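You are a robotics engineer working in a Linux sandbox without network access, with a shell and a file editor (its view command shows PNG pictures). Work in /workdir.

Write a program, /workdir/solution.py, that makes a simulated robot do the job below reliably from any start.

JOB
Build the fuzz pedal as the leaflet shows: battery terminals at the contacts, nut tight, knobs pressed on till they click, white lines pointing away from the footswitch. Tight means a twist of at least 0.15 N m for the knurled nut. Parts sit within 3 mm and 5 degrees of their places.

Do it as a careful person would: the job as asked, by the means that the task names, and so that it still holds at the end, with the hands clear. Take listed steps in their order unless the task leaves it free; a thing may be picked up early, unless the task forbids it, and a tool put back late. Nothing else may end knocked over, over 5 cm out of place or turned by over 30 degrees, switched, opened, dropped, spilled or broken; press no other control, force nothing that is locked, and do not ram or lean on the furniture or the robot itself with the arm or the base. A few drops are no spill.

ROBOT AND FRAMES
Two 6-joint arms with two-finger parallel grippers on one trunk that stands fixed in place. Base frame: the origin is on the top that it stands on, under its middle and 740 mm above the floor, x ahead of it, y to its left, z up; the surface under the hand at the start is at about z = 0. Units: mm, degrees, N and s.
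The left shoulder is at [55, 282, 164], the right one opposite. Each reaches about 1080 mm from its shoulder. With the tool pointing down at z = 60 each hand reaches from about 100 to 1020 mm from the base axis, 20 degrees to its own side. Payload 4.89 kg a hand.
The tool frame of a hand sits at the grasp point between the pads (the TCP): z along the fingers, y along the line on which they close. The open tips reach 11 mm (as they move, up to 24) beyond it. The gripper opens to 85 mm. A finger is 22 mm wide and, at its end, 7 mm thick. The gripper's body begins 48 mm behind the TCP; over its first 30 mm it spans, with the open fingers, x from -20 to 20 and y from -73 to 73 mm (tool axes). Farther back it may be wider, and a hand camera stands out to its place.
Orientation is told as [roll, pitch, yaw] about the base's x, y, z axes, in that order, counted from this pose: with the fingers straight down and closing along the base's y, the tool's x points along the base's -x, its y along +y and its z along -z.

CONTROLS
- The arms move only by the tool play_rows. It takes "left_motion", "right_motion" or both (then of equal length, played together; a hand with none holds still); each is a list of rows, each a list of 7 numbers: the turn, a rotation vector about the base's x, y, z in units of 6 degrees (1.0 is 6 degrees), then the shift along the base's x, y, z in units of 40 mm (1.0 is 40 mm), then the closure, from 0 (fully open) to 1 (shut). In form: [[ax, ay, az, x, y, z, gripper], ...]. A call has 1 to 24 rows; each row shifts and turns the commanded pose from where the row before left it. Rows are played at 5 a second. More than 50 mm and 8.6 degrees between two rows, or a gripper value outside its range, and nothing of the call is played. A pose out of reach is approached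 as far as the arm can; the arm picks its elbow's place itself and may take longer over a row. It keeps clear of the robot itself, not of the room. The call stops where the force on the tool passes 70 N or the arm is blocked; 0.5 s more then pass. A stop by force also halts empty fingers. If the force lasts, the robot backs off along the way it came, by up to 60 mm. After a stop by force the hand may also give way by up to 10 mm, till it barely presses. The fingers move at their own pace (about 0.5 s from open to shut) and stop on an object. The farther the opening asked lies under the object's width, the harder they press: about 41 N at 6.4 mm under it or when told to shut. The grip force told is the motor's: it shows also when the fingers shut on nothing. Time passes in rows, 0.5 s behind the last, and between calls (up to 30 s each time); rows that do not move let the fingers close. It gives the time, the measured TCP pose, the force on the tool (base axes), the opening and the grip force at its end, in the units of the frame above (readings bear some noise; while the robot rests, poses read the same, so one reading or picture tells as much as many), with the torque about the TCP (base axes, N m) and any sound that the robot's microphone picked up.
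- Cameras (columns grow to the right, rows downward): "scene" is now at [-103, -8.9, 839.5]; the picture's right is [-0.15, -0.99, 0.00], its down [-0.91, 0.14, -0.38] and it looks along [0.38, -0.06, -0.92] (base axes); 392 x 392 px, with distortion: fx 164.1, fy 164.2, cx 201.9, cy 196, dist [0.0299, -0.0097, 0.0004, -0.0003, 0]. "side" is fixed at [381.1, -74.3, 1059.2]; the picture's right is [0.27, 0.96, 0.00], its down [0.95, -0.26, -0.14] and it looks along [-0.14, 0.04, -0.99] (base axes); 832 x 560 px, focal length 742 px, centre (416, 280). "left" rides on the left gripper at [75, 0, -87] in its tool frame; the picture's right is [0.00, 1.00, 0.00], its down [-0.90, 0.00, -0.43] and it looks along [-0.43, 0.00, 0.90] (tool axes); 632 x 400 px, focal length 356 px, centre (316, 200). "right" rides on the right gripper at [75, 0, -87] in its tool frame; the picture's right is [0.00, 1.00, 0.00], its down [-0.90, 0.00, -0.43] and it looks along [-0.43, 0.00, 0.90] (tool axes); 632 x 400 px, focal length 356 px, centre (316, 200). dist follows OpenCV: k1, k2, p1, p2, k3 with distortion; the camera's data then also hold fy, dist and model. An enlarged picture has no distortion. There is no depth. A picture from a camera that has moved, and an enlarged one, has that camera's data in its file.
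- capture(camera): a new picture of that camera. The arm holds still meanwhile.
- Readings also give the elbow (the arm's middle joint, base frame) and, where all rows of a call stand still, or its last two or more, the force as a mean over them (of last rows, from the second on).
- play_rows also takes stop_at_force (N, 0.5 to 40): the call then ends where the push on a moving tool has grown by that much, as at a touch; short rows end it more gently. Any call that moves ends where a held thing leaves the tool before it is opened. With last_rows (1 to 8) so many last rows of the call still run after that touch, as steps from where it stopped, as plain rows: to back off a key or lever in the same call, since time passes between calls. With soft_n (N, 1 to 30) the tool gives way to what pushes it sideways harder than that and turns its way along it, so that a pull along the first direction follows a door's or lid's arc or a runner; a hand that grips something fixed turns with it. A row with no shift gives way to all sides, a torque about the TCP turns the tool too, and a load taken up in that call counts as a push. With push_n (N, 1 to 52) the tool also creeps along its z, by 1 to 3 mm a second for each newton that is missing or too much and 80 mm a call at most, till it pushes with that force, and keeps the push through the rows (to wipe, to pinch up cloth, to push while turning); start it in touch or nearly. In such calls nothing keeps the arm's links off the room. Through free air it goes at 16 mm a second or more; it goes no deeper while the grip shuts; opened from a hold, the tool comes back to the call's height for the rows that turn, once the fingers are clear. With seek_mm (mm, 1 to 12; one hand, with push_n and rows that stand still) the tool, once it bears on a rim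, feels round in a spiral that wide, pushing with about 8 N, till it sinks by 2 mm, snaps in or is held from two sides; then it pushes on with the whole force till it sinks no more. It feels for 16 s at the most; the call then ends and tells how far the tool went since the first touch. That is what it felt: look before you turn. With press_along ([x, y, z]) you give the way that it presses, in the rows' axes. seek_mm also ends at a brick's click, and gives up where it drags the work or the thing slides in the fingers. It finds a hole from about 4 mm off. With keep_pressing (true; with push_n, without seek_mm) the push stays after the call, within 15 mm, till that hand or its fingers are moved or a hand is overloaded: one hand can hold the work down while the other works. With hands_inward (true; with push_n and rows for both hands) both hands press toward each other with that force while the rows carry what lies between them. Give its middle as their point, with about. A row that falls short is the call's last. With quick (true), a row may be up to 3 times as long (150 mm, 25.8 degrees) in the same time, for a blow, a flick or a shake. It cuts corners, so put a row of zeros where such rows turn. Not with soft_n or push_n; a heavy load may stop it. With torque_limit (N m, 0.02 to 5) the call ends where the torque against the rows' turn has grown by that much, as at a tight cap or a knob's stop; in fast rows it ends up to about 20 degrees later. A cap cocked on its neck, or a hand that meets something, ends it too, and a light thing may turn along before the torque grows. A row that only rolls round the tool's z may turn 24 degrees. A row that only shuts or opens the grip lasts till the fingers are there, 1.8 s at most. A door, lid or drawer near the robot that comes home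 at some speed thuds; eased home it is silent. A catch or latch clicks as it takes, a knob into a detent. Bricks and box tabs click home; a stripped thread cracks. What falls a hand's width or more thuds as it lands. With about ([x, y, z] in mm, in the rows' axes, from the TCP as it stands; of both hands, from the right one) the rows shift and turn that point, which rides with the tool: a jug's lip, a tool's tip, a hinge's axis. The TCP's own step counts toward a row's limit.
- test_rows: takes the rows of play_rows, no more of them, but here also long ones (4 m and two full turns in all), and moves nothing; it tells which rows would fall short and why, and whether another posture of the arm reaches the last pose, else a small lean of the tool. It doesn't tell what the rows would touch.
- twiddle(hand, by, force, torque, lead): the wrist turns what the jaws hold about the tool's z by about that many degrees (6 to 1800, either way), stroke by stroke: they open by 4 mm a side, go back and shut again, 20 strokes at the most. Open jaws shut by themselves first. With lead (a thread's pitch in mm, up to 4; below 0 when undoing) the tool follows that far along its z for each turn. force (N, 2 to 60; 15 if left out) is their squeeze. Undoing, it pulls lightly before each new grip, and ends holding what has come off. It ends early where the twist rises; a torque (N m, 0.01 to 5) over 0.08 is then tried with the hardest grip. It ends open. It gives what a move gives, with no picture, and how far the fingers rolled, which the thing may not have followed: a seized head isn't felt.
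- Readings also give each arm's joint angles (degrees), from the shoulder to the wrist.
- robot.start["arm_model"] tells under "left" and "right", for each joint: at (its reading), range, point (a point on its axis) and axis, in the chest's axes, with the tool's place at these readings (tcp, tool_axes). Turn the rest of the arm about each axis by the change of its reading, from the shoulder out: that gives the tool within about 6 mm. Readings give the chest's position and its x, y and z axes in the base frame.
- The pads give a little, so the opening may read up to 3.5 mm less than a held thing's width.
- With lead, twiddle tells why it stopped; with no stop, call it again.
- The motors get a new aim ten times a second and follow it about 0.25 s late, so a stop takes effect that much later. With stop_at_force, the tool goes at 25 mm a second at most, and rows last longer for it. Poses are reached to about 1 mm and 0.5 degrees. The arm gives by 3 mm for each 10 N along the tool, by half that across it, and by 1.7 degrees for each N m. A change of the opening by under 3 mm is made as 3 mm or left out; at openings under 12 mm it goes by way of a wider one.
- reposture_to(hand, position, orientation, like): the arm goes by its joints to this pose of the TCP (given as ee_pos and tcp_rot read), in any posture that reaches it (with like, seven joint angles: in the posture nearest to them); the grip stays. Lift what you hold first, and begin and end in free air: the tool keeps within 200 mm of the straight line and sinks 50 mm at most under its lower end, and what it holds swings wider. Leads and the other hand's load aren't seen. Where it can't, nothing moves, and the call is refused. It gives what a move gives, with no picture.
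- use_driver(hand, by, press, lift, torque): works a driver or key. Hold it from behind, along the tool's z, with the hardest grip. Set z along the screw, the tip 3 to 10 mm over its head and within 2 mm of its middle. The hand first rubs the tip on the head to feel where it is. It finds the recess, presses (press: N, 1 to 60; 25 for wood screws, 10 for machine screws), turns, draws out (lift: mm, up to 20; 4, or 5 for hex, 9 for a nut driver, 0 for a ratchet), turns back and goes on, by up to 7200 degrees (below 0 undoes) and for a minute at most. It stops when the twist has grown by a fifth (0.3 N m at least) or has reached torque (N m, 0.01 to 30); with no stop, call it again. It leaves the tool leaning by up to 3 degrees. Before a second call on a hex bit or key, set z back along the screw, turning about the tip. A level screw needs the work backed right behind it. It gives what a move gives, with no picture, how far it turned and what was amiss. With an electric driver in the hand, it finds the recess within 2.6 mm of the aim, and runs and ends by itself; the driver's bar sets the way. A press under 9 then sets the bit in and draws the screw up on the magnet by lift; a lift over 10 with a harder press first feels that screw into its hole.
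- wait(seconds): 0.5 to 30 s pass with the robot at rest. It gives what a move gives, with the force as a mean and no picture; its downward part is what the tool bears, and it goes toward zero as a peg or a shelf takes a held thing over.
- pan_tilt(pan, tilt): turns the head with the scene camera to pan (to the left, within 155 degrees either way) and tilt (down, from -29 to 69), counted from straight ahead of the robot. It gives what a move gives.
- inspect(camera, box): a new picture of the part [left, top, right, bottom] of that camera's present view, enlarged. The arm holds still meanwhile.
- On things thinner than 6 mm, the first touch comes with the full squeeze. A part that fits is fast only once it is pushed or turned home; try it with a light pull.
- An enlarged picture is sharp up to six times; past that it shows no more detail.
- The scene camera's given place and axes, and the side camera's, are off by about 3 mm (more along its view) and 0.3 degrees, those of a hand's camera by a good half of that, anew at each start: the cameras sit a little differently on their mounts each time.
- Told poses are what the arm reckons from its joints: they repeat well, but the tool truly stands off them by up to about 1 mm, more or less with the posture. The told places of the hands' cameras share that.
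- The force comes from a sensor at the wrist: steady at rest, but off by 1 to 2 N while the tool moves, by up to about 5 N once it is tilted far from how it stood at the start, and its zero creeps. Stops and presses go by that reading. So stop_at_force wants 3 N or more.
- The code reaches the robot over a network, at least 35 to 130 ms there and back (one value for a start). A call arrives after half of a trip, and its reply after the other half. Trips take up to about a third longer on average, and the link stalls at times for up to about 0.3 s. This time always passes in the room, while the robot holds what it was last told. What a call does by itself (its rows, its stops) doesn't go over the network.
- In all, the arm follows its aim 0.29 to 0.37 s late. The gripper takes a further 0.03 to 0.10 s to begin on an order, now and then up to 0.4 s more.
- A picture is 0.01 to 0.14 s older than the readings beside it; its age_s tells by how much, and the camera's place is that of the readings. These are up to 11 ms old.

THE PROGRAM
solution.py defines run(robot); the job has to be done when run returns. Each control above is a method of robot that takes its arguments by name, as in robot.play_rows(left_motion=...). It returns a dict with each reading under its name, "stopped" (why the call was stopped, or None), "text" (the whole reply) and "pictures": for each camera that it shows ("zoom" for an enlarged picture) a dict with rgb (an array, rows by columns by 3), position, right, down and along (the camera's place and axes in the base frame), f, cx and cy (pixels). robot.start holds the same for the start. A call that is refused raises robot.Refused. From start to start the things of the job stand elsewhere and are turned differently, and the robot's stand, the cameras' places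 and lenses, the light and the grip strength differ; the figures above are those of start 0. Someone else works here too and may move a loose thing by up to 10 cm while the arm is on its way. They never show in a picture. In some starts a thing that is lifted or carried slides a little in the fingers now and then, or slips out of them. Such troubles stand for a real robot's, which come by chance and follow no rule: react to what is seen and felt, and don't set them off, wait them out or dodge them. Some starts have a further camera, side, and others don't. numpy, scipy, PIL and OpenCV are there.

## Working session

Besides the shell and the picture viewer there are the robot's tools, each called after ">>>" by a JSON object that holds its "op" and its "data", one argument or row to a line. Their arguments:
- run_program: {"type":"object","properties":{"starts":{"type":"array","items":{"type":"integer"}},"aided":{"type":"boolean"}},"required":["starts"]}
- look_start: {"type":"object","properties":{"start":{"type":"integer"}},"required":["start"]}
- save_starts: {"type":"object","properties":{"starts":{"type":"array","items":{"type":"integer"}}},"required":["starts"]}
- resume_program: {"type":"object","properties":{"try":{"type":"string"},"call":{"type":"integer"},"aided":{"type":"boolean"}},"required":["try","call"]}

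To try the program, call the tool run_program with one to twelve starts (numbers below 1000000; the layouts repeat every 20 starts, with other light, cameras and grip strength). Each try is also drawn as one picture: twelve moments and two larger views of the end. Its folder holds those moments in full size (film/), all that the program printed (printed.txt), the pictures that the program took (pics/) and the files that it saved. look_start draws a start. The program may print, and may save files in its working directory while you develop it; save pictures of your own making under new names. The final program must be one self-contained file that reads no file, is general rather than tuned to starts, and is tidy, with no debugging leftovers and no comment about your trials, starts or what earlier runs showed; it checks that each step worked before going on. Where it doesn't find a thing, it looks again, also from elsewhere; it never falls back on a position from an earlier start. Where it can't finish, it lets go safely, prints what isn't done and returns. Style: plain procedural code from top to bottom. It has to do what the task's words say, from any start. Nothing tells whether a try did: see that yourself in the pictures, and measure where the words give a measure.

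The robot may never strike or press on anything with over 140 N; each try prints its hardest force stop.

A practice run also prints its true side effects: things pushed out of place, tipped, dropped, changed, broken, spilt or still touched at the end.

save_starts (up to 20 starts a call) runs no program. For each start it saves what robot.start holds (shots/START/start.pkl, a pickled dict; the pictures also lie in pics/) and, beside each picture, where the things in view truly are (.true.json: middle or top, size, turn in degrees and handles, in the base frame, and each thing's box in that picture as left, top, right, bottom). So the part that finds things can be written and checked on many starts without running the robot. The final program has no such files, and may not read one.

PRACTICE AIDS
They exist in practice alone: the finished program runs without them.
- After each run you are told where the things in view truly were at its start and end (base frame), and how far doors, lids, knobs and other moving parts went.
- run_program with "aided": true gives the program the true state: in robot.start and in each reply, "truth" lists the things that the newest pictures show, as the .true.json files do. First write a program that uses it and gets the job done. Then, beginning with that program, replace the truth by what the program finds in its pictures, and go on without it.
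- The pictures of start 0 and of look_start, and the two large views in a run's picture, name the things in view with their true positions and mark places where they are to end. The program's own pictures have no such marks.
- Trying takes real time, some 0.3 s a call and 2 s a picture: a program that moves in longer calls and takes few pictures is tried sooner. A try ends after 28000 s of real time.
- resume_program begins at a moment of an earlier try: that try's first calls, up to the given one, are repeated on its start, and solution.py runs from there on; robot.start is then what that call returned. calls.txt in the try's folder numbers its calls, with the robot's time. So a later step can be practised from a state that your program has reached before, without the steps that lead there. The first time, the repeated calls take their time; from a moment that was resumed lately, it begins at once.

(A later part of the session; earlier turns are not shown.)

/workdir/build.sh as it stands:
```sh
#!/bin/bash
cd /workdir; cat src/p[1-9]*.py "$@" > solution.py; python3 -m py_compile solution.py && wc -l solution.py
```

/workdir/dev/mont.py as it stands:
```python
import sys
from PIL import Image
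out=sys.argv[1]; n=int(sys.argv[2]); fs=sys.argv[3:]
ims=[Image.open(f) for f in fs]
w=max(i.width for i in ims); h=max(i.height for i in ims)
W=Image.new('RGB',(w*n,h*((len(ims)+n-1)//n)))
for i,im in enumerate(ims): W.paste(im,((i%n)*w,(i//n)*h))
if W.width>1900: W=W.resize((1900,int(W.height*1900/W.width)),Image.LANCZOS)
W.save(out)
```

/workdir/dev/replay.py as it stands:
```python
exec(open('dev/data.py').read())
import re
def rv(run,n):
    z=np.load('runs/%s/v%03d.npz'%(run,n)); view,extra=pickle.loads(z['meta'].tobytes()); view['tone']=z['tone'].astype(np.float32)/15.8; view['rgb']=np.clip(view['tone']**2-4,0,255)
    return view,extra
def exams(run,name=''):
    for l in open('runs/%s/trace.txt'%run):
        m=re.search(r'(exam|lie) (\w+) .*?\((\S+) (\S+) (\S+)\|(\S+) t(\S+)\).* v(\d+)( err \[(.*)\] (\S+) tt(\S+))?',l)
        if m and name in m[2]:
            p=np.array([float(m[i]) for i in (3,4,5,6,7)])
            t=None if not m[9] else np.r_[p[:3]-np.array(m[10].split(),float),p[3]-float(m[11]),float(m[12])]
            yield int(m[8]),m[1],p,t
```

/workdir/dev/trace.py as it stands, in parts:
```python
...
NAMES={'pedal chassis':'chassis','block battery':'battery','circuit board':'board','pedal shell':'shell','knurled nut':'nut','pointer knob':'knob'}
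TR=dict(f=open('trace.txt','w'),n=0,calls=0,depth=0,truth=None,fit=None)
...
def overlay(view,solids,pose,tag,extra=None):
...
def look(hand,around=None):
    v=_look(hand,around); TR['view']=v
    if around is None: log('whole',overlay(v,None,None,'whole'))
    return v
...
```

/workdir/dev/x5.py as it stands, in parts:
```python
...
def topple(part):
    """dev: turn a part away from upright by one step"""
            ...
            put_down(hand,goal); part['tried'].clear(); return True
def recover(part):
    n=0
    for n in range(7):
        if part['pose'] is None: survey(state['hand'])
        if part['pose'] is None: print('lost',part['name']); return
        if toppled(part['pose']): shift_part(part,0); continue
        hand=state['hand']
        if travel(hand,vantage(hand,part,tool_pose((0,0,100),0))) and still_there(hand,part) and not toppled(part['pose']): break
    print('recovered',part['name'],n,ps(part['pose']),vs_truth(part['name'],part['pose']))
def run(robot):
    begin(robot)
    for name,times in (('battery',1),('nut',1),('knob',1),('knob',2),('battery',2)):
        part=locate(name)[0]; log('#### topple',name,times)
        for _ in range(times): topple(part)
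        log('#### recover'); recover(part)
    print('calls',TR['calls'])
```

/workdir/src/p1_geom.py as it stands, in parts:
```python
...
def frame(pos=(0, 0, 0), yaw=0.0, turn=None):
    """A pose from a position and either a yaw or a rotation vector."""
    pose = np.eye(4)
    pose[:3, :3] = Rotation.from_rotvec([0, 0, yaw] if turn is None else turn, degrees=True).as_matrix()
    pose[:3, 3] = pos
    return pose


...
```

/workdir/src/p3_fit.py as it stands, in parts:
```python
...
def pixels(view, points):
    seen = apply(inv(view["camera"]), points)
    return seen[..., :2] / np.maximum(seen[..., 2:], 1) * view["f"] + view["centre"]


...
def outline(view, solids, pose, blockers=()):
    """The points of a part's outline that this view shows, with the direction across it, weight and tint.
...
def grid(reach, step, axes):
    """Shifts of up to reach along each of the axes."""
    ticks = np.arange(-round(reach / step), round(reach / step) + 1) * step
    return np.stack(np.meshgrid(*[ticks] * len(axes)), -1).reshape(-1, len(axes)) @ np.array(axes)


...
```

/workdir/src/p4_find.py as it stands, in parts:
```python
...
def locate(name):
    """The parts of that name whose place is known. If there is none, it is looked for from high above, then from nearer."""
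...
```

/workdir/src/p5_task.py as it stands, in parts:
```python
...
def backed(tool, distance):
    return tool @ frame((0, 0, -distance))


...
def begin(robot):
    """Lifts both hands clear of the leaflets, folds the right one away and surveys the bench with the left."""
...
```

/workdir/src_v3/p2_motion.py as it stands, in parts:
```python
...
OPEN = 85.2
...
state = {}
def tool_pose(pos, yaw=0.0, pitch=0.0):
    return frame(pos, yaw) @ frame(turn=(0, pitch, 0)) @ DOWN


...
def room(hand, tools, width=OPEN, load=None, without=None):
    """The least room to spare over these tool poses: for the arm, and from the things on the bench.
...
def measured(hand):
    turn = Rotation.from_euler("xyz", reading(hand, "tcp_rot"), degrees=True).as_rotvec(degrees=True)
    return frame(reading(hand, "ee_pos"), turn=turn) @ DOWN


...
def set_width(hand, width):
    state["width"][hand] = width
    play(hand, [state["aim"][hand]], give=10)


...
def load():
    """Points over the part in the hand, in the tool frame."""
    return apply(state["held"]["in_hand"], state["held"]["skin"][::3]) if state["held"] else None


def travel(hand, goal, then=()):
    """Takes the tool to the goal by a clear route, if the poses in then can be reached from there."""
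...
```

>>> {"op": "run_program", "data": {
  "starts": [40,43],
  "aided": true
}}

```text
start 40: the program ran to its end; ended at 753 s after 840 calls; force stops 0; side effects: none; picture: runs/032_start40/film.png
truly, at the start (base frame, mm): pedal chassis middle [277.0, -37.0, 29.0], turned -11.0 degrees; block battery middle [227.0, 186.0, 9.0], turned 108.0 degrees; circuit board middle [384.0, 74.0, 15.0], turned -56.0 degrees; pedal shell middle [137.0, 34.0, 16.0], turned -29.0 degrees; knurled nut middle [404.0, 171.0, 5.0], turned 60.0 degrees; pointer knob middle [108.0, -238.0, 8.0], turned 43.0 degrees; pointer knob middle [210.0, -210.0, 8.0], turned 67.0 degrees; pointer knob middle [317.0, -127.0, 8.0], turned -83.0 degrees; pedal leaflet middle [564.0, -8.0, 133.0], turned -89.0 degrees; pickup cover middle [328.0, 420.0, 10.0], turned -87.0 degrees; board rest middle [253.0, 95.0, 8.0], turned -90.0 degrees; pickup leaflet middle [577.0, 610.0, 133.0], turned -90.0 degrees; steel pole middle [243.0, 360.0, 17.0], turned -90.0 degrees
truly, at the end (base frame, mm): pedal chassis middle [277.0, -37.0, 29.0], turned -11.0 degrees; block battery middle [391.0, -10.0, 13.0], turned 141.0 degrees; circuit board middle [384.0, 74.0, 15.0], turned -56.0 degrees; pedal shell middle [137.0, 34.0, 16.0], turned -29.0 degrees; knurled nut middle [393.0, -52.0, 12.0], turned -180.0 degrees; pointer knob middle [108.0, -238.0, 8.0], turned 43.0 degrees; pointer knob middle [210.0, -210.0, 8.0], turned 67.0 degrees; pointer knob middle [353.0, -134.0, 9.0], turned -95.0 degrees; board rest middle [253.0, 95.0, 8.0], turned -90.0 degrees; steel pole middle [243.0, 360.0, 17.0], turned -90.0 degrees; pedal leaflet middle [564.0, -8.0, 133.0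], turned -89.0 degrees; steel pole middle [203.0, 360.0, 17.0], turned -90.0 degrees; steel pole middle [243.0, 390.0, 17.0], turned -90.0 degrees; pickup cover middle [328.0, 420.0, 10.0], turned -87.0 degrees; steel pole middle [203.0, 390.0, 17.0], turned -90.0 degrees; steel pole middle [243.0, 420.0, 17.0], turned -90.0 degrees
recovered battery 5 (212.0 4.2 0.0|-97.3 t0.0) err [ 1.2 -0.9 -0.2] 0.7 tt0
recovered nut 6 None 
recovered knob 6 (349.1 -144.0 8.4|165.6 t90.0) err [ 1.1 -1.8 -0.6] -100.4 tt90
recovered knob 6 (353.1 -142.9 8.4|75.4 t90.0) err [ 2.2 -0.9 -0.6] 170.4 tt90
lost battery
calls 840

start 43: the program ran to its end; ended at 472 s after 482 calls; force stops 0; side effects: none; picture: runs/032_start43/film.png
truly, at the start (base frame, mm): pedal chassis middle [415.0, -68.0, 29.0], turned -79.0 degrees; block battery middle [159.0, 101.0, 9.0], turned -52.0 degrees; circuit board middle [411.0, 224.0, 15.0], turned -88.0 degrees; pedal shell middle [178.0, -135.0, 16.0], turned -95.0 degrees; knurled nut middle [220.0, 300.0, 5.0], turned 92.0 degrees; pointer knob middle [267.0, -121.0, 8.0], turned -106.0 degrees; pointer knob middle [300.0, -77.0, 8.0], turned -11.0 degrees; pointer knob middle [519.0, -224.0, 8.0], turned 143.0 degrees; pedal leaflet middle [627.0, 20.0, 133.0], turned -90.0 degrees; pickup cover middle [378.0, 470.0, 10.0], turned -87.0 degrees; pickup leaflet middle [627.0, 660.0, 133.0], turned -90.0 degrees; steel pole middle [293.0, 410.0, 17.0], turned -90.0 degrees; steel pole middle [293.0, 440.0, 17.0], turned -90.0 degrees; steel pole middle [293.0, 470.0, 17.0], turned -90.0 degrees; steel pole middle [293.0, 500.0, 17.0], turned -90.0 degrees; steel pole middle [253.0, 410.0, 17.0], turned -90.0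 degrees
truly, at the end (base frame, mm): pedal chassis middle [419.0, -65.0, 29.0], turned -80.0 degrees; block battery middle [331.0, 32.0, 9.0], turned -69.0 degrees; circuit board middle [411.0, 224.0, 15.0], turned -88.0 degrees; pedal shell middle [178.0, -135.0, 16.0], turned -95.0 degrees; knurled nut middle [194.0, 357.0, 5.0], turned -68.0 degrees; pointer knob middle [215.0, -14.0, 9.0], turned 163.0 degrees; pointer knob middle [251.0, 58.0, 9.0], turned -103.0 degrees; pointer knob middle [387.0, 89.0, 9.0], turned 48.0 degrees; board rest middle [303.0, 145.0, 8.0], turned -90.0 degrees; pedal leaflet middle [627.0, 20.0, 133.0], turned -90.0 degrees; steel pole middle [293.0, 410.0, 17.0], turned -90.0 degrees; steel pole middle [253.0, 410.0, 17.0], turned -90.0 degrees; steel pole middle [293.0, 440.0, 17.0], turned -90.0 degrees; steel pole middle [253.0, 440.0, 17.0], turned -90.0 degrees
recovered battery 1 (333.8 25.0 -0.0|-55.2 t0.0) err [ 0.9 -0.3 -0.3] -0.2 tt0
lost nut
recovered knob 0 (300.2 -77.2 -0.0|-10.7 t0.0) err [ 0.2 -0.2  0.2] 0.3 tt0
recovered knob 2 (388.5 91.0 -0.0|-130.9 t0.0) err [ 1.5  2.  -0.8] -178.9 tt90
recovered battery 4 (330.1 31.2 -0.0|-68.8 t0.0) err [ 0.2 -0.4 -0.3] 0.2 tt0
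calls 482
```

```bash
cd /workdir && cat > dev/brief.sh <<'E'
#!/bin/bash
# compact trace: only best lies of the named part, exams, steps
grep -E "####|lie $2 0\.[4-9]|exam $2|> |< |STOP|heard" $1/trace.txt | sed -e 's/share //' -e 's/score //' -e 's/ n[0-9]* / /' -e 's/moved [0-9. ]* \([Fv]\)/\1/' | cut -c1-125
E
chmod +x dev/brief.sh; awk '/#### topple nut/{exit} {print}' <(dev/brief.sh runs/032_start40 battery) | tail -62
```

```text
10 > survey left t=11
23  lie battery 0.87 (230.7 186.7 -0.0|108.6 t0.0) v013 err [ 2.6  0.3 -0.3] 0.6 tt0
39 #### topple battery 1
39 > pick_up left battery (-8.4 0.8 25.2|0.0 t25.0) 50.990000000000066 70.99000000000007 t=28
43  exam battery 0.95 0.82 (228.5 186.8 0.0|108.1 t0.0)  v029 err [ 0.3  0.4 -0.2] 0.1 tt0
48  exam battery 0.98 0.77 (228.5 187.1 0.0|108.3 t0.0)  v030 err [ 0.3  0.7 -0.2] 0.3 tt0
51  exam battery 0.96 0.80 (228.8 187.0 0.0|108.2 t0.0)  v031 err [ 0.6  0.6 -0.2] 0.2 tt0
52 > put_down left (390.0 -60.0 12.5|108.6 t70.0) t=43
55  . l 12 stop=4 (382.7 -41.0 28.9|108.4 t45.2) F [0.3, 0.8, 2.1] Tz -0.06 w 50.9 32.9 STOP stopped in row 12 (left hand): t
57 #### recover
57 > survey left t=51
62  lie battery 0.72 (389.0 -52.7 13.2|108.6 t90.0) v035 err [ 1.1 -0.8  0.2] 6.6 tt90
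84 > shift_part battery 0 t=72
84  > pick_up left battery (-12.0 0.3 17.4|-180.0 t65.0) 50.990046201523626 70.99004620152363 t=72
88   exam battery 0.99 0.73 (388.6 -53.8 13.2|108.7 t90.0)  v059 err [ 0.6 -2.   0.2] 6.7 tt90
93   exam battery 0.99 0.45 (388.6 -54.2 13.3|108.3 t90.0)  v060 err [ 0.7 -2.3  0.3] 6.3 tt90
96   exam battery 0.93 0.67 (390.5 -53.7 13.3|108.1 t90.0)  v061 err [ 1.6 -1.8  0.3] -17.9 tt90
97  > put_down left (210.0 0.0 4.5|108.6 t20.0) t=86
99   . l 13 (326.2 -27.0 104.5|-71.0 t2.5) F [0.1, 0.2, 0.0] Tz -0.02 w 0.0 25.5 STOP stopped in row 6 (left hand): the held 
99   < travel left (209.6 -5.0 41.6|-70.9 t44.8) = False
99  > put_aside left t=88
101 > survey left t=90
106  lie battery 0.78 (389.1 -1.7 -0.0|172.0 t0.0) v064 err [ 1.   0.1 -0.3] 180.0 tt180
131 exam battery 0.96 0.81 (389.4 -2.3 -0.0|171.7 t0.0)  v089 err [ 1.3 -0.5 -0.3] 179.7 tt180
132 > shift_part battery 0 t=112
132  > pick_up left battery (8.8 1.1 -8.0|180.0 t25.0) 50.989999999999995 70.99 t=112
136   exam battery 1.00 0.88 (389.2 -2.2 17.2|161.3 t180.0)  v090 err [ 1.  -0.4 -0.5] 169.3 tt180
141   exam battery 0.94 0.78 (389.0 -2.2 17.2|-166.4 t180.0)  v091 err [ 0.8 -0.4 -0.6] -158.4 tt180
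144   exam battery 0.95 0.82 (389.0 -1.2 17.2|-153.6 t180.0)  v092 err [ 0.8 -0.5 -0.6] -145.6 tt180
145  > put_down left (390.0 -90.0 18.3|-143.3 t70.0) t=124
148   . l 12 stop=4 (387.0 -93.7 30.7|36.6 t44.9) F [0.4, -1.1, 2.5] Tz 0.09 w 50.9 32.7 STOP stopped in row 11 (left hand): 
150  > put_aside left t=134
150 > survey left t=134
155  lie battery 0.42 (393.6 -86.9 0.0|-143.2 t0.0) v095 err [ 4.3  3.1 -4.2] -176.2 tt90
155  lie battery 0.80 (397.5 -85.8 13.2|-143.1 t90.0) v096 err [ 1.3 -1.   0.2] -176.1 tt90
175 > shift_part battery 0 t=150
175  > pick_up left battery (-12.0 0.0 17.3|180.0 t65.0) 50.99028844974271 70.9902884497427 t=150
179   exam battery 0.99 0.79 (396.9 -84.6 13.2|-142.8 t90.0)  v114 err [0.7 0.1 0.2] -175.8 tt90
180  < pick_up = False
180 > shift_part battery 0 t=155
180  > pick_up left battery (12.0 0.0 17.3|-180.0 t65.0) 50.99034193674811 70.99034193674811 t=155
184   exam battery 0.99 0.93 (382.9 -95.6 13.2|-143.0 t90.0)  v115 err [ 0.6 -0.3  0.2] -176.0 tt90
189   exam battery 0.96 0.75 (382.8 -95.4 13.2|-143.3 t90.0)  v116 err [ 0.6 -0.2  0.2] -176.3 tt90
192   exam battery 0.87 0.74 (382.4 -95.2 13.2|-143.2 t90.0)  v117 err [1.2 0.1 0.2] -9.2 tt90
193  > put_down left (210.0 0.0 4.5|-97.8 t20.0) t=167
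196   . l 12 stop=4 (210.9 -5.6 25.8|82.5 t45.3) F [0.3, -2.2, 1.5] Tz 0.06 w 50.9 32.9 STOP stopped in row 11 (left hand): t
198  > put_aside left t=177
201 exam battery 0.99 0.81 (212.0 4.2 0.0|-97.3 t0.0)  v118 err [ 1.2 -0.9 -0.2] 0.7 tt0
```

```bash
cd /workdir && awk '/#### topple nut/{f=1} /#### topple knob/{exit} f' <(dev/brief.sh runs/032_start40 nut) | head -30;  echo; awk '/#### topple knob 1/{f=1} /#### topple knob 2/{exit} f' <(dev/brief.sh runs/032_start40 knob) | grep -v -E "lie knob.*tt0" | head -40; echo; awk '/#### topple nut/{f=1} /#### topple knob/{exit} f' <(dev/brief.sh runs/032_start43 nut) | head -30
```

```text
202 #### topple nut 1
202 > pick_up left nut (-10.0 0.0 28.2|0.0 t25.0) 23.18211364078479 43.18211364078479 t=181
206  exam nut 0.86 0.91 (405.3 170.2 0.0|-0.0 t0.0)  v119 err [ 1.3 -0.8 -0.5] -60.0 tt0
210  exam nut 0.80 0.88 (405.8 170.1 0.0|-0.0 t0.0)  v120 err [ 1.8 -0.9 -0.5] -60.0 tt0
212  exam nut 0.85 0.84 (405.9 169.5 0.0|-0.0 t0.0)  v121 err [ 1.9 -0.5 -0.5] -60.0 tt0
213 > put_down left (390.0 -60.0 10.9|90.0 t70.0) t=193
216  . l 12 stop=4 (390.9 -37.3 29.3|89.6 t45.0) F [0.1, 0.6, 2.2] Tz -0.03 w 23.9 32.6 STOP stopped in row 12 (left hand): t
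218 #### recover
218 > survey left t=203
224  lie nut 0.47 (389.9 -57.6 11.6|154.9 t90.0) v127 err [ 2.8 -1.5 -0.4] -25.1 tt90
241  lie nut 0.75 (392.4 -47.8 11.6|0.1 t90.0) v150 err [ 3.5 -0.3 -0.4] -179.9 tt90
247 > shift_part nut 0 t=225
247  > pick_up left nut (-0.0 16.6 14.6|90.0 t65.0) 23.182114334613004 43.182114334613004 t=225
251   exam nut 0.52 0.31 (392.8 -39.7 11.6|-13.1 t90.0)  FAIL v153 err [ 2.8  7.9 -0.4] 166.9 tt90
251  < pick_up = False
251 > survey left t=230
257  lie nut 0.49 (389.8 -57.6 11.6|154.6 t90.0) v159 err [ 2.7 -1.6 -0.4] -25.4 tt90
275  lie nut 0.85 (391.2 -47.8 11.6|0.0 t90.0) v185 err [ 2.2 -0.3 -0.4] -180.0 tt90
281 > shift_part nut 0 t=252
289  > pick_up right nut (-0.0 16.6 14.6|90.0 t65.0) 23.182114399464297 43.1821143994643 t=262
293   exam nut 0.39 0.32 (383.7 -39.7 11.6|16.3 t90.0)  FAIL v188 err [-4.1  8.  -0.4] -163.7 tt90
293  < pick_up = False
293 > survey right t=267
299  lie nut 0.47 (389.3 -58.4 11.6|154.9 t90.0) v194 err [ 2.2 -2.3 -0.4] -25.1 tt90
315  lie nut 0.84 (389.0 -47.7 11.6|0.5 t90.0) v213 err [ 0.  -0.2 -0.4] -179.5 tt90
321 > shift_part nut 0 t=286
321  > pick_up right nut (-0.0 16.6 14.6|90.0 t65.0) 23.182114276826326 43.182114276826326 t=286
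325   exam nut 0.41 0.32 (383.9 -39.7 11.6|14.8 t90.0)  FAIL v216 err [-4.   8.  -0.4] -165.2 tt90
325  < pick_up = False
325 > survey right t=291

461 #### topple knob 1
461 > pick_up left knob (-10.2 0.0 28.6|0.0 t25.0) 16.73703100248673 36.73703100248673 t=398
466  exam knob 1.00 0.89 (318.0 -129.0 0.0|-83.2 t0.0)  v346 err [ 1.  -2.   0.3] -0.2 tt0
471  exam knob 0.93 0.85 (317.9 -129.8 0.0|-82.7 t0.0)  v347 err [ 0.9 -2.8  0.3] 0.3 tt0
474  exam knob 0.94 0.86 (317.9 -129.9 0.0|-82.2 t0.0)  v348 err [ 0.9 -1.9  0.3] 0.8 tt0
475 > put_down left (390.0 -60.0 7.9|-81.6 t70.0) t=415
478  . l 12 stop=4 (393.5 -82.8 27.0|-82.4 t44.8) F [-0.1, -1.8, 1.0] Tz -0.03 w 16.7 33.2 STOP stopped in row 12 (left hand)
480 #### recover
480 > survey left t=424
487  lie knob 0.48 (393.0 -73.9 -0.0|116.8 t0.0) v355 err [ 1.  -3.9 -0.8] -71.2 tt90
487  lie knob 0.63 (394.2 -77.1 8.4|-174.0 t90.0) v356 err [ 1.3  1.1 -0.6] -2.0 tt90
487  lie knob 0.54 (391.4 -69.1 16.7|-126.5 t180.0) v357 err [-0.6  0.9 -0.6] 45.5 tt90
508 > shift_part knob 0 t=443
508  > pick_up left knob (-0.0 20.2 18.4|90.0 t65.0) 16.737031310700843 22.737031310700843 t=443
512   exam knob 0.88 0.86 (393.5 -79.3 8.4|8.1 t90.0)  v377 err [ 0.4 -1.2 -0.6] -179.9 tt90
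513  < pick_up = False
513 > shift_part knob 0 t=448
513  > pick_up left knob (0.0 -20.2 18.4|-90.0 t65.0) 16.737031237831218 22.737031237831218 t=448
517   exam knob 0.98 0.84 (393.5 -79.3 8.4|8.0 t90.0)  v378 err [ 0.3 -1.2 -0.6] -180.0 tt90
521   . l 10 stop=6 (390.5 -52.5 50.1|-81.8 t24.9) F [-0.4, 0.4, 1.8] Tz 0.0 w 22.8 0.7 STOP stopped in row 5 (left hand): th
522  < pick_up = False
522 > shift_part knob 0 t=456
522  > pick_up left knob (0.0 -20.2 18.4|-90.0 t65.0) 16.737031237857252 22.737031237857252 t=456
526   exam knob 0.38 0.19 (393.6 -78.4 8.4|7.6 t90.0)  FAIL v379 err [40.5 64.8 -0.6] 101.6 tt90
526  < pick_up = False
526 > survey left t=458
533  lie knob 0.54 (355.8 -132.2 0.0|77.1 t0.0) v386 err [ 3.8  2.8 -0.7] 171.1 tt90
533  lie knob 0.63 (350.8 -144.3 8.4|145.6 t90.0) v387 err [ 3.5 -2.5 -0.6] -120.4 tt90
533  lie knob 0.62 (355.2 -139.3 16.7|-151.1 t180.0) v388 err [ 3.2 -4.3 -0.6] -57.1 tt90
534  lie knob 0.42 (401.1 -59.4 -0.0|67.0 t0.0) v389 err [49.1 75.6 -0.8] 161.0 tt90
534  lie knob 0.45 (388.3 -61.1 8.4|103.6 t90.0) v390 err [44.4 75.9 -0.6] -162.4 tt90
555 > shift_part knob 0 t=478
555  > pick_up left knob (-0.0 20.2 18.4|90.0 t65.0) 16.737031023731674 36.737031023731674 t=478
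559   exam knob 0.45 0.49 (345.3 -146.5 8.4|120.5 t90.0)  FAIL v411 err [-0.9 -5.6 -0.6] -145.5 tt90
559  < pick_up = False
559 > survey left t=484
566  lie knob 0.52 (352.8 -137.0 -0.0|88.0 t0.0) v418 err [ 0.8 -2.  -0.8] -178.0 tt90
566  lie knob 0.62 (348.0 -144.0 8.4|140.7 t90.0) v419 err [ 1.2 -2.6 -0.6] -125.3 tt90
566  lie knob 0.59 (352.7 -138.6 16.7|18.2 t180.0) v420 err [ 0.7 -3.6 -0.5] 112.2 tt90
567  lie knob 0.42 (398.8 -58.6 -0.0|67.4 t0.0) v421 err [46.8 76.4 -0.8] 161.4 tt90

112 #### topple nut 1
112 > pick_up right nut (-10.0 -0.0 28.2|180.0 t25.0) 23.18211364078479 43.18211364078479 t=110
117  exam nut 1.00 0.93 (220.1 300.5 -0.0|0.0 t0.0)  v057 err [ 0.1  0.5 -0.5] -92.0 tt0
121  exam nut 0.99 0.93 (219.6 300.4 -0.0|-0.0 t0.0)  v058 err [-0.4  0.4 -0.5] -92.0 tt0
123  exam nut 0.94 0.93 (219.6 300.2 -0.0|-0.0 t0.0)  v059 err [-0.4  0.2 -0.5] -92.0 tt0
124 > put_down right (210.0 0.0 10.9|0.0 t70.0) t=126
126  . r 13 (217.8 202.0 105.2|-180.0 t2.5) F [0.0, -0.2, -0.8] Tz 0.0 w 0.0 25.2 STOP stopped in row 6 (right hand): the hel
126  < travel right (233.5 0.0 45.6|-179.9 t45.0) = False
126 #### recover
126 > survey right t=128
```

```bash
cd /workdir && python3 dev/mont.py /tmp/m.png 4 runs/032_start40/v{127,150,153,188,356,377,378,387,411,419}.jpg runs/032_start40/film/$(ls runs/032_start40/film | tail -1) runs/032_start43/film/$(ls runs/032_start43/film | tail -1) && python3 -c "
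import cv2; a=cv2.imread('/tmp/m.png'); print(a.shape); cv2.imwrite('/tmp/m.png',cv2.resize(a,None,fx=0.7,fy=0.7,interpolation=cv2.INTER_AREA))"
```

```text
(890, 1900, 3)
```

View /tmp/m.png

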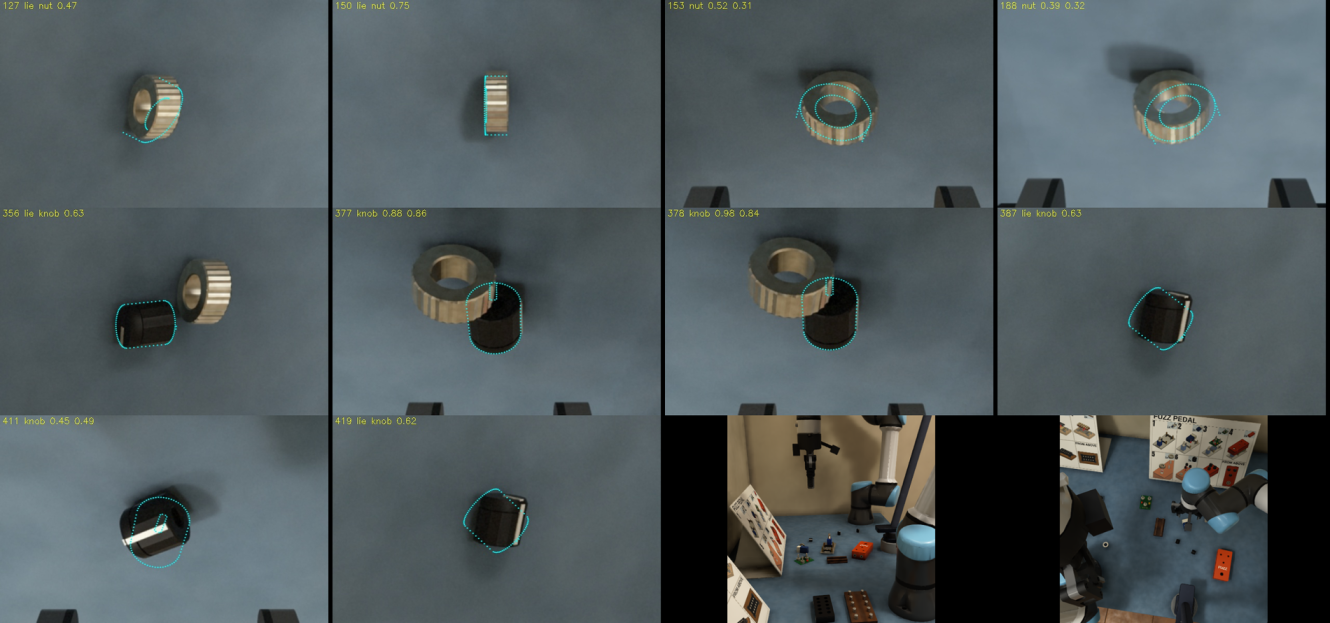

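```bash
cd /workdir && python3 - <<'E'
s=open('dev/x5.py').read()
s=s[:s.index('def recover')]+'''
def run(robot):
    begin(robot); rng=np.random.default_rng(int(abs(state['aim']['left'][0,3])+abs(state['pedal']['pose'][0,3])*7))
    out=[]
    for k,part in enumerate(locate('nut')+locate('knob')):
        name=part['name']; before=part['pose'][:3,3]
        if not topple(part): continue
        hand=state['hand']; spot=measured(hand)[:3,3]
        v=look(hand); T=[q for q in TR['truth'] if NAMES.get(q['name'])==name and q['tilt']>45]
        if not T: print('not toppled',name); continue
        q=min(T,key=lambda q:norm(q['centre']-spot)); c=np.array(q['centre'],float); part['pose']=frame((*c[:2],0)); print(name,q['centre'],q['yaw'],q['tilt'])
        for j in range(7):
            for _ in range(20):
                tool=backed(tool_pose(c+(0,0,20),rng.uniform(-180,180),rng.choice([-25,0,25])),70) if j<5 else tool_pose(c+(*rng.uniform(-110,110,2),330),0,0)
                if min(room(hand,[tool],45))>0: break
            set_width(hand,37 if j<5 else OPEN)
            if travel(hand,tool):
                v=look(hand,c+grid(1,1,np.eye(3))*(20 if j<5 else 30)); overlay(v,None,None,'data',('data',name,q,j))
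    print('calls',TR['calls'])
'''
open('dev/x6.py','w').write(s)
E
./build.sh dev/trace.py dev/x6.py
```

```text
1534 solution.py
```

>>> {"op": "run_program", "data": {
  "starts": [41,45,50,54],
  "aided": true
}}

```text
start 41: the program ran to its end; ended at 330 s after 296 calls; force stops 0; side effects: none; picture: runs/033_start41/film.png
truly, at the start (base frame, mm): pedal chassis middle [217.0, -62.0, 29.0], turned -146.0 degrees; block battery middle [161.0, 146.0, 9.0], turned -68.0 degrees; circuit board middle [327.0, 163.0, 15.0], turned -133.0 degrees; pedal shell middle [415.0, -75.0, 16.0], turned -29.0 degrees; knurled nut middle [417.0, 37.0, 5.0], turned -118.0 degrees; pointer knob middle [196.0, -315.0, 8.0], turned -154.0 degrees; pointer knob middle [417.0, -223.0, 8.0], turned 58.0 degrees; pointer knob middle [234.0, -170.0, 8.0], turned 164.0 degrees; pedal leaflet middle [624.0, -132.0, 133.0], turned -89.0 degrees; pickup cover middle [378.0, 370.0, 10.0], turned -87.0 degrees; board rest middle [303.0, 45.0, 8.0], turned -90.0 degrees
truly, at the end (base frame, mm): pedal chassis middle [217.0, -62.0, 29.0], turned -146.0 degrees; block battery middle [161.0, 146.0, 9.0], turned -68.0 degrees; circuit board middle [327.0, 163.0, 15.0], turned -133.0 degrees; pedal shell middle [415.0, -75.0, 16.0], turned -29.0 degrees; knurled nut middle [219.0, 104.0, 12.0], turned 95.0 degrees; pointer knob middle [378.0, 24.0, 9.0], turned 115.0 degrees; pointer knob middle [396.0, 100.0, 9.0], turned -34.0 degrees; pointer knob middle [318.0, -27.0, 9.0], turned -105.0 degrees; pedal leaflet middle [624.0, -132.0, 133.0], turned -89.0 degrees; board rest middle [303.0, 45.0, 8.0], turned -90.0 degrees
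nut [219.0, 104.0, 12.0] 95.0 90
knob [318.0, -27.0, 9.0] -105.0 90
knob [396.0, 100.0, 9.0] -34.0 90
knob [378.0, 24.0, 9.0] 115.0 90
calls 296

start 45: the program ran to its end; ended at 271 s after 241 calls; force stops 0; side effects: none; picture: runs/033_start45/film.png
truly, at the start (base frame, mm): pedal chassis middle [181.0, 0.0, 29.0], turned 84.0 degrees; block battery middle [159.0, 211.0, 9.0], turned -139.0 degrees; circuit board middle [217.0, 97.0, 26.0], turned -27.0 degrees; pedal shell middle [329.0, -107.0, 16.0], turned -125.0 degrees; knurled nut middle [328.0, 152.0, 5.0], turned 150.0 degrees; pointer knob middle [153.0, -112.0, 8.0], turned 52.0 degrees; pointer knob middle [207.0, -311.0, 8.0], turned 178.0 degrees; pointer knob middle [309.0, -324.0, 8.0], turned -180.0 degrees; pedal leaflet middle [608.0, -36.0, 133.0], turned -88.0 degrees; board rest middle [231.0, 132.0, 8.0], turned -79.0 degrees; steel pole middle [293.0, 410.0, 17.0], turned -90.0 degrees; pickup cover middle [378.0, 470.0, 10.0], turned -87.0 degrees
truly, at the end (base frame, mm): pedal chassis middle [181.0, 0.0, 29.0], turned 84.0 degrees; block battery middle [159.0, 211.0, 9.0], turned -139.0 degrees; circuit board middle [217.0, 97.0, 26.0], turned -27.0 degrees; pedal shell middle [329.0, -107.0, 16.0], turned -125.0 degrees; knurled nut middle [386.0, 38.0, 12.0], turned -179.0 degrees; pointer knob middle [306.0, 69.0, 9.0], turned -41.0 degrees; pointer knob middle [380.0, -30.0, 9.0], turned -92.0 degrees; pointer knob middle [198.0, -90.0, 9.0], turned 87.0 degrees; board rest middle [231.0, 132.0, 8.0], turned -79.0 degrees; pedal leaflet middle [608.0, -36.0, 133.0], turned -88.0 degrees
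nut [386.0, 38.0, 12.0] -179.0 90
knob [306.0, 69.0, 9.0] -41.0 90
knob [380.0, -30.0, 9.0] -92.0 90
knob [198.0, -90.0, 9.0] 87.0 90
calls 241

start 50: the program ran to its end; ended at 296 s after 236 calls; force stops 0; side effects: none; picture: runs/033_start50/film.png
truly, at the start (base frame, mm): pedal chassis middle [232.0, -97.0, 29.0], turned -32.0 degrees; block battery middle [342.0, 112.0, 9.0], turned 143.0 degrees; circuit board middle [293.0, 143.0, 15.0], turned -166.0 degrees; pedal shell middle [69.0, -206.0, 16.0], turned 55.0 degrees; knurled nut middle [463.0, 78.0, 5.0], turned -19.0 degrees; pointer knob middle [382.0, -356.0, 8.0], turned -40.0 degrees; pointer knob middle [331.0, -293.0, 8.0], turned 50.0 degrees; pointer knob middle [379.0, -129.0, 8.0], turned 54.0 degrees; pedal leaflet middle [583.0, -195.0, 133.0], turned -91.0 degrees; pickup cover middle [378.0, 370.0, 10.0], turned -87.0 degrees; steel pole middle [293.0, 310.0, 17.0], turned -90.0 degrees; board rest middle [303.0, 45.0, 8.0], turned -90.0 degrees; steel pole middle [293.0, 340.0, 17.0], turned -90.0 degrees; steel pole middle [293.0, 370.0, 17.0], turned -90.0 degrees; steel pole middle [253.0, 310.0, 17.0], turned -90.0 degrees; pickup leaflet middle [626.0, 560.0, 133.0], turned -90.0 degrees
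truly, at the end (base frame, mm): pedal chassis middle [232.0, -97.0, 29.0], turned -32.0 degrees; block battery middle [342.0, 112.0, 9.0], turned 143.0 degrees; circuit board middle [290.0, 205.0, 15.0], turned -164.0 degrees; pedal shell middle [69.0, -206.0, 16.0], turned 55.0 degrees; knurled nut middle [397.0, -24.0, 12.0], turned -45.0 degrees; pointer knob middle [368.0, -81.0, 9.0], turned 138.0 degrees; pointer knob middle [215.0, 37.0, 9.0], turned -39.0 degrees; pointer knob middle [217.0, 99.0, 9.0], turned -36.0 degrees; board rest middle [303.0, 45.0, 8.0], turned -90.0 degrees; steel pole middle [293.0, 310.0, 17.0], turned -90.0 degrees; steel pole middle [253.0, 310.0, 17.0], turned -90.0 degrees
nut [397.0, -24.0, 12.0] -45.0 90
knob [217.0, 99.0, 9.0] -36.0 90
knob [368.0, -81.0, 9.0] 138.0 90
knob [215.0, 37.0, 9.0] -39.0 90
calls 236

start 54: the program ran to its end; ended at 285 s after 233 calls; force stops 0; side effects: none; picture: runs/033_start54/film.png
truly, at the start (base frame, mm): pedal chassis middle [348.0, -74.0, 29.0], turned 178.0 degrees; block battery middle [294.0, 185.0, 9.0], turned 136.0 degrees; circuit board middle [252.0, -17.0, 22.0], turned 29.0 degrees; pedal shell middle [429.0, -289.0, 16.0], turned 91.0 degrees; knurled nut middle [318.0, 85.0, 5.0], turned -150.0 degrees; pointer knob middle [105.0, -54.0, 8.0], turned -28.0 degrees; pointer knob middle [260.0, -101.0, 8.0], turned 37.0 degrees; pointer knob middle [385.0, -192.0, 8.0], turned -87.0 degrees; pedal leaflet middle [533.0, 34.0, 133.0], turned -94.0 degrees; pickup cover middle [328.0, 420.0, 10.0], turned -87.0 degrees; steel pole middle [243.0, 360.0, 17.0], turned -90.0 degrees; steel pole middle [243.0, 390.0, 17.0], turned -90.0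 degrees; steel pole middle [243.0, 420.0, 17.0], turned -90.0 degrees; steel pole middle [203.0, 360.0, 17.0], turned -90.0 degrees; board rest middle [210.0, 41.0, 8.0], turned -100.0 degrees; steel pole middle [203.0, 390.0, 17.0], turned -90.0 degrees
truly, at the end (base frame, mm): pedal chassis middle [348.0, -74.0, 29.0], turned 178.0 degrees; block battery middle [294.0, 185.0, 9.0], turned 136.0 degrees; circuit board middle [252.0, -17.0, 22.0], turned 29.0 degrees; pedal shell middle [429.0, -289.0, 16.0], turned 91.0 degrees; knurled nut middle [391.0, 69.0, 12.0], turned 0.0 degrees; pointer knob middle [208.0, -101.0, 9.0], turned -28.0 degrees; pointer knob middle [300.0, 102.0, 9.0], turned 174.0 degrees; pointer knob middle [332.0, 70.0, 9.0], turned 1.0 degrees; pedal leaflet middle [533.0, 34.0, 133.0], turned -94.0 degrees; board rest middle [210.0, 41.0, 8.0], turned -100.0 degrees
nut [391.0, 69.0, 12.0] 0.0 90
knob [300.0, 102.0, 9.0] 174.0 90
knob [208.0, -101.0, 9.0] -28.0 90
knob [332.0, 70.0, 9.0] 1.0 90
calls 233
```

```bash
cd /workdir && cat > dev/topl.py <<'E'
exec(open('dev/replay.py').read())
from multiprocessing import Pool
def sets():
    S=[]
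    for run in sorted(glob.glob('runs/033*')):
        for f in sorted(glob.glob(run+'/v*.npz')):
            z=np.load(f); e=pickle.loads(z['meta'].tobytes())[1]
            if e and e[0]=='data':
                if e[3]==0 or not S or S[-1][1]['centre']!=e[2]['centre']: S.append((e[1],e[2],[]))
                S[-1][2].append((run[5:],int(f[-7:-4])))
    return S
def crop(v,c,solids,pose,txt,S=220):
    u0=pixels(v,c); s=v['f']/norm(v['camera'][:3,3]-c); k=S/(40*s)
    M=np.array([[k,0,S/2-k*u0[0]],[0,k,S/2-k*u0[1]]]); im=np.clip((v['rgb']/255)**.7*255,0,255).astype(np.uint8); im=cv2.warpAffine(im,M,(S,S),flags=cv2.INTER_CUBIC)
    if pose is not None:
      for u in pixels(v,outline(v,solids,pose)[0]): cv2.circle(im,tuple(np.round((u*k+M[:,2])*16).astype(int).tolist()),14,(0,255,255),-1,cv2.LINE_AA,4)
    cv2.putText(im,txt,(4,14),0,.45,(255,255,0),1); return im
E
cat > /tmp/a.py <<'E'
exec(open('dev/topl.py').read())
S=sets(); rows=[]
for name,q,vs in [s for s in S if s[0]=='nut']+[s for s in S if s[0]=='knob'][::3]:
    ims=[crop(rv(*a)[0],np.array(q['centre']),None,None,'') for a in vs]; ims+=[ims[0]*0]*(7-len(ims)); rows.append(np.hstack(ims))
cv2.imwrite('/tmp/m.png',cv2.resize(np.vstack(rows)[:,:,::-1],None,fx=.8,fy=.8,interpolation=cv2.INTER_AREA))
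E
python3 /tmp/a.py
```

```text
(no output)
```

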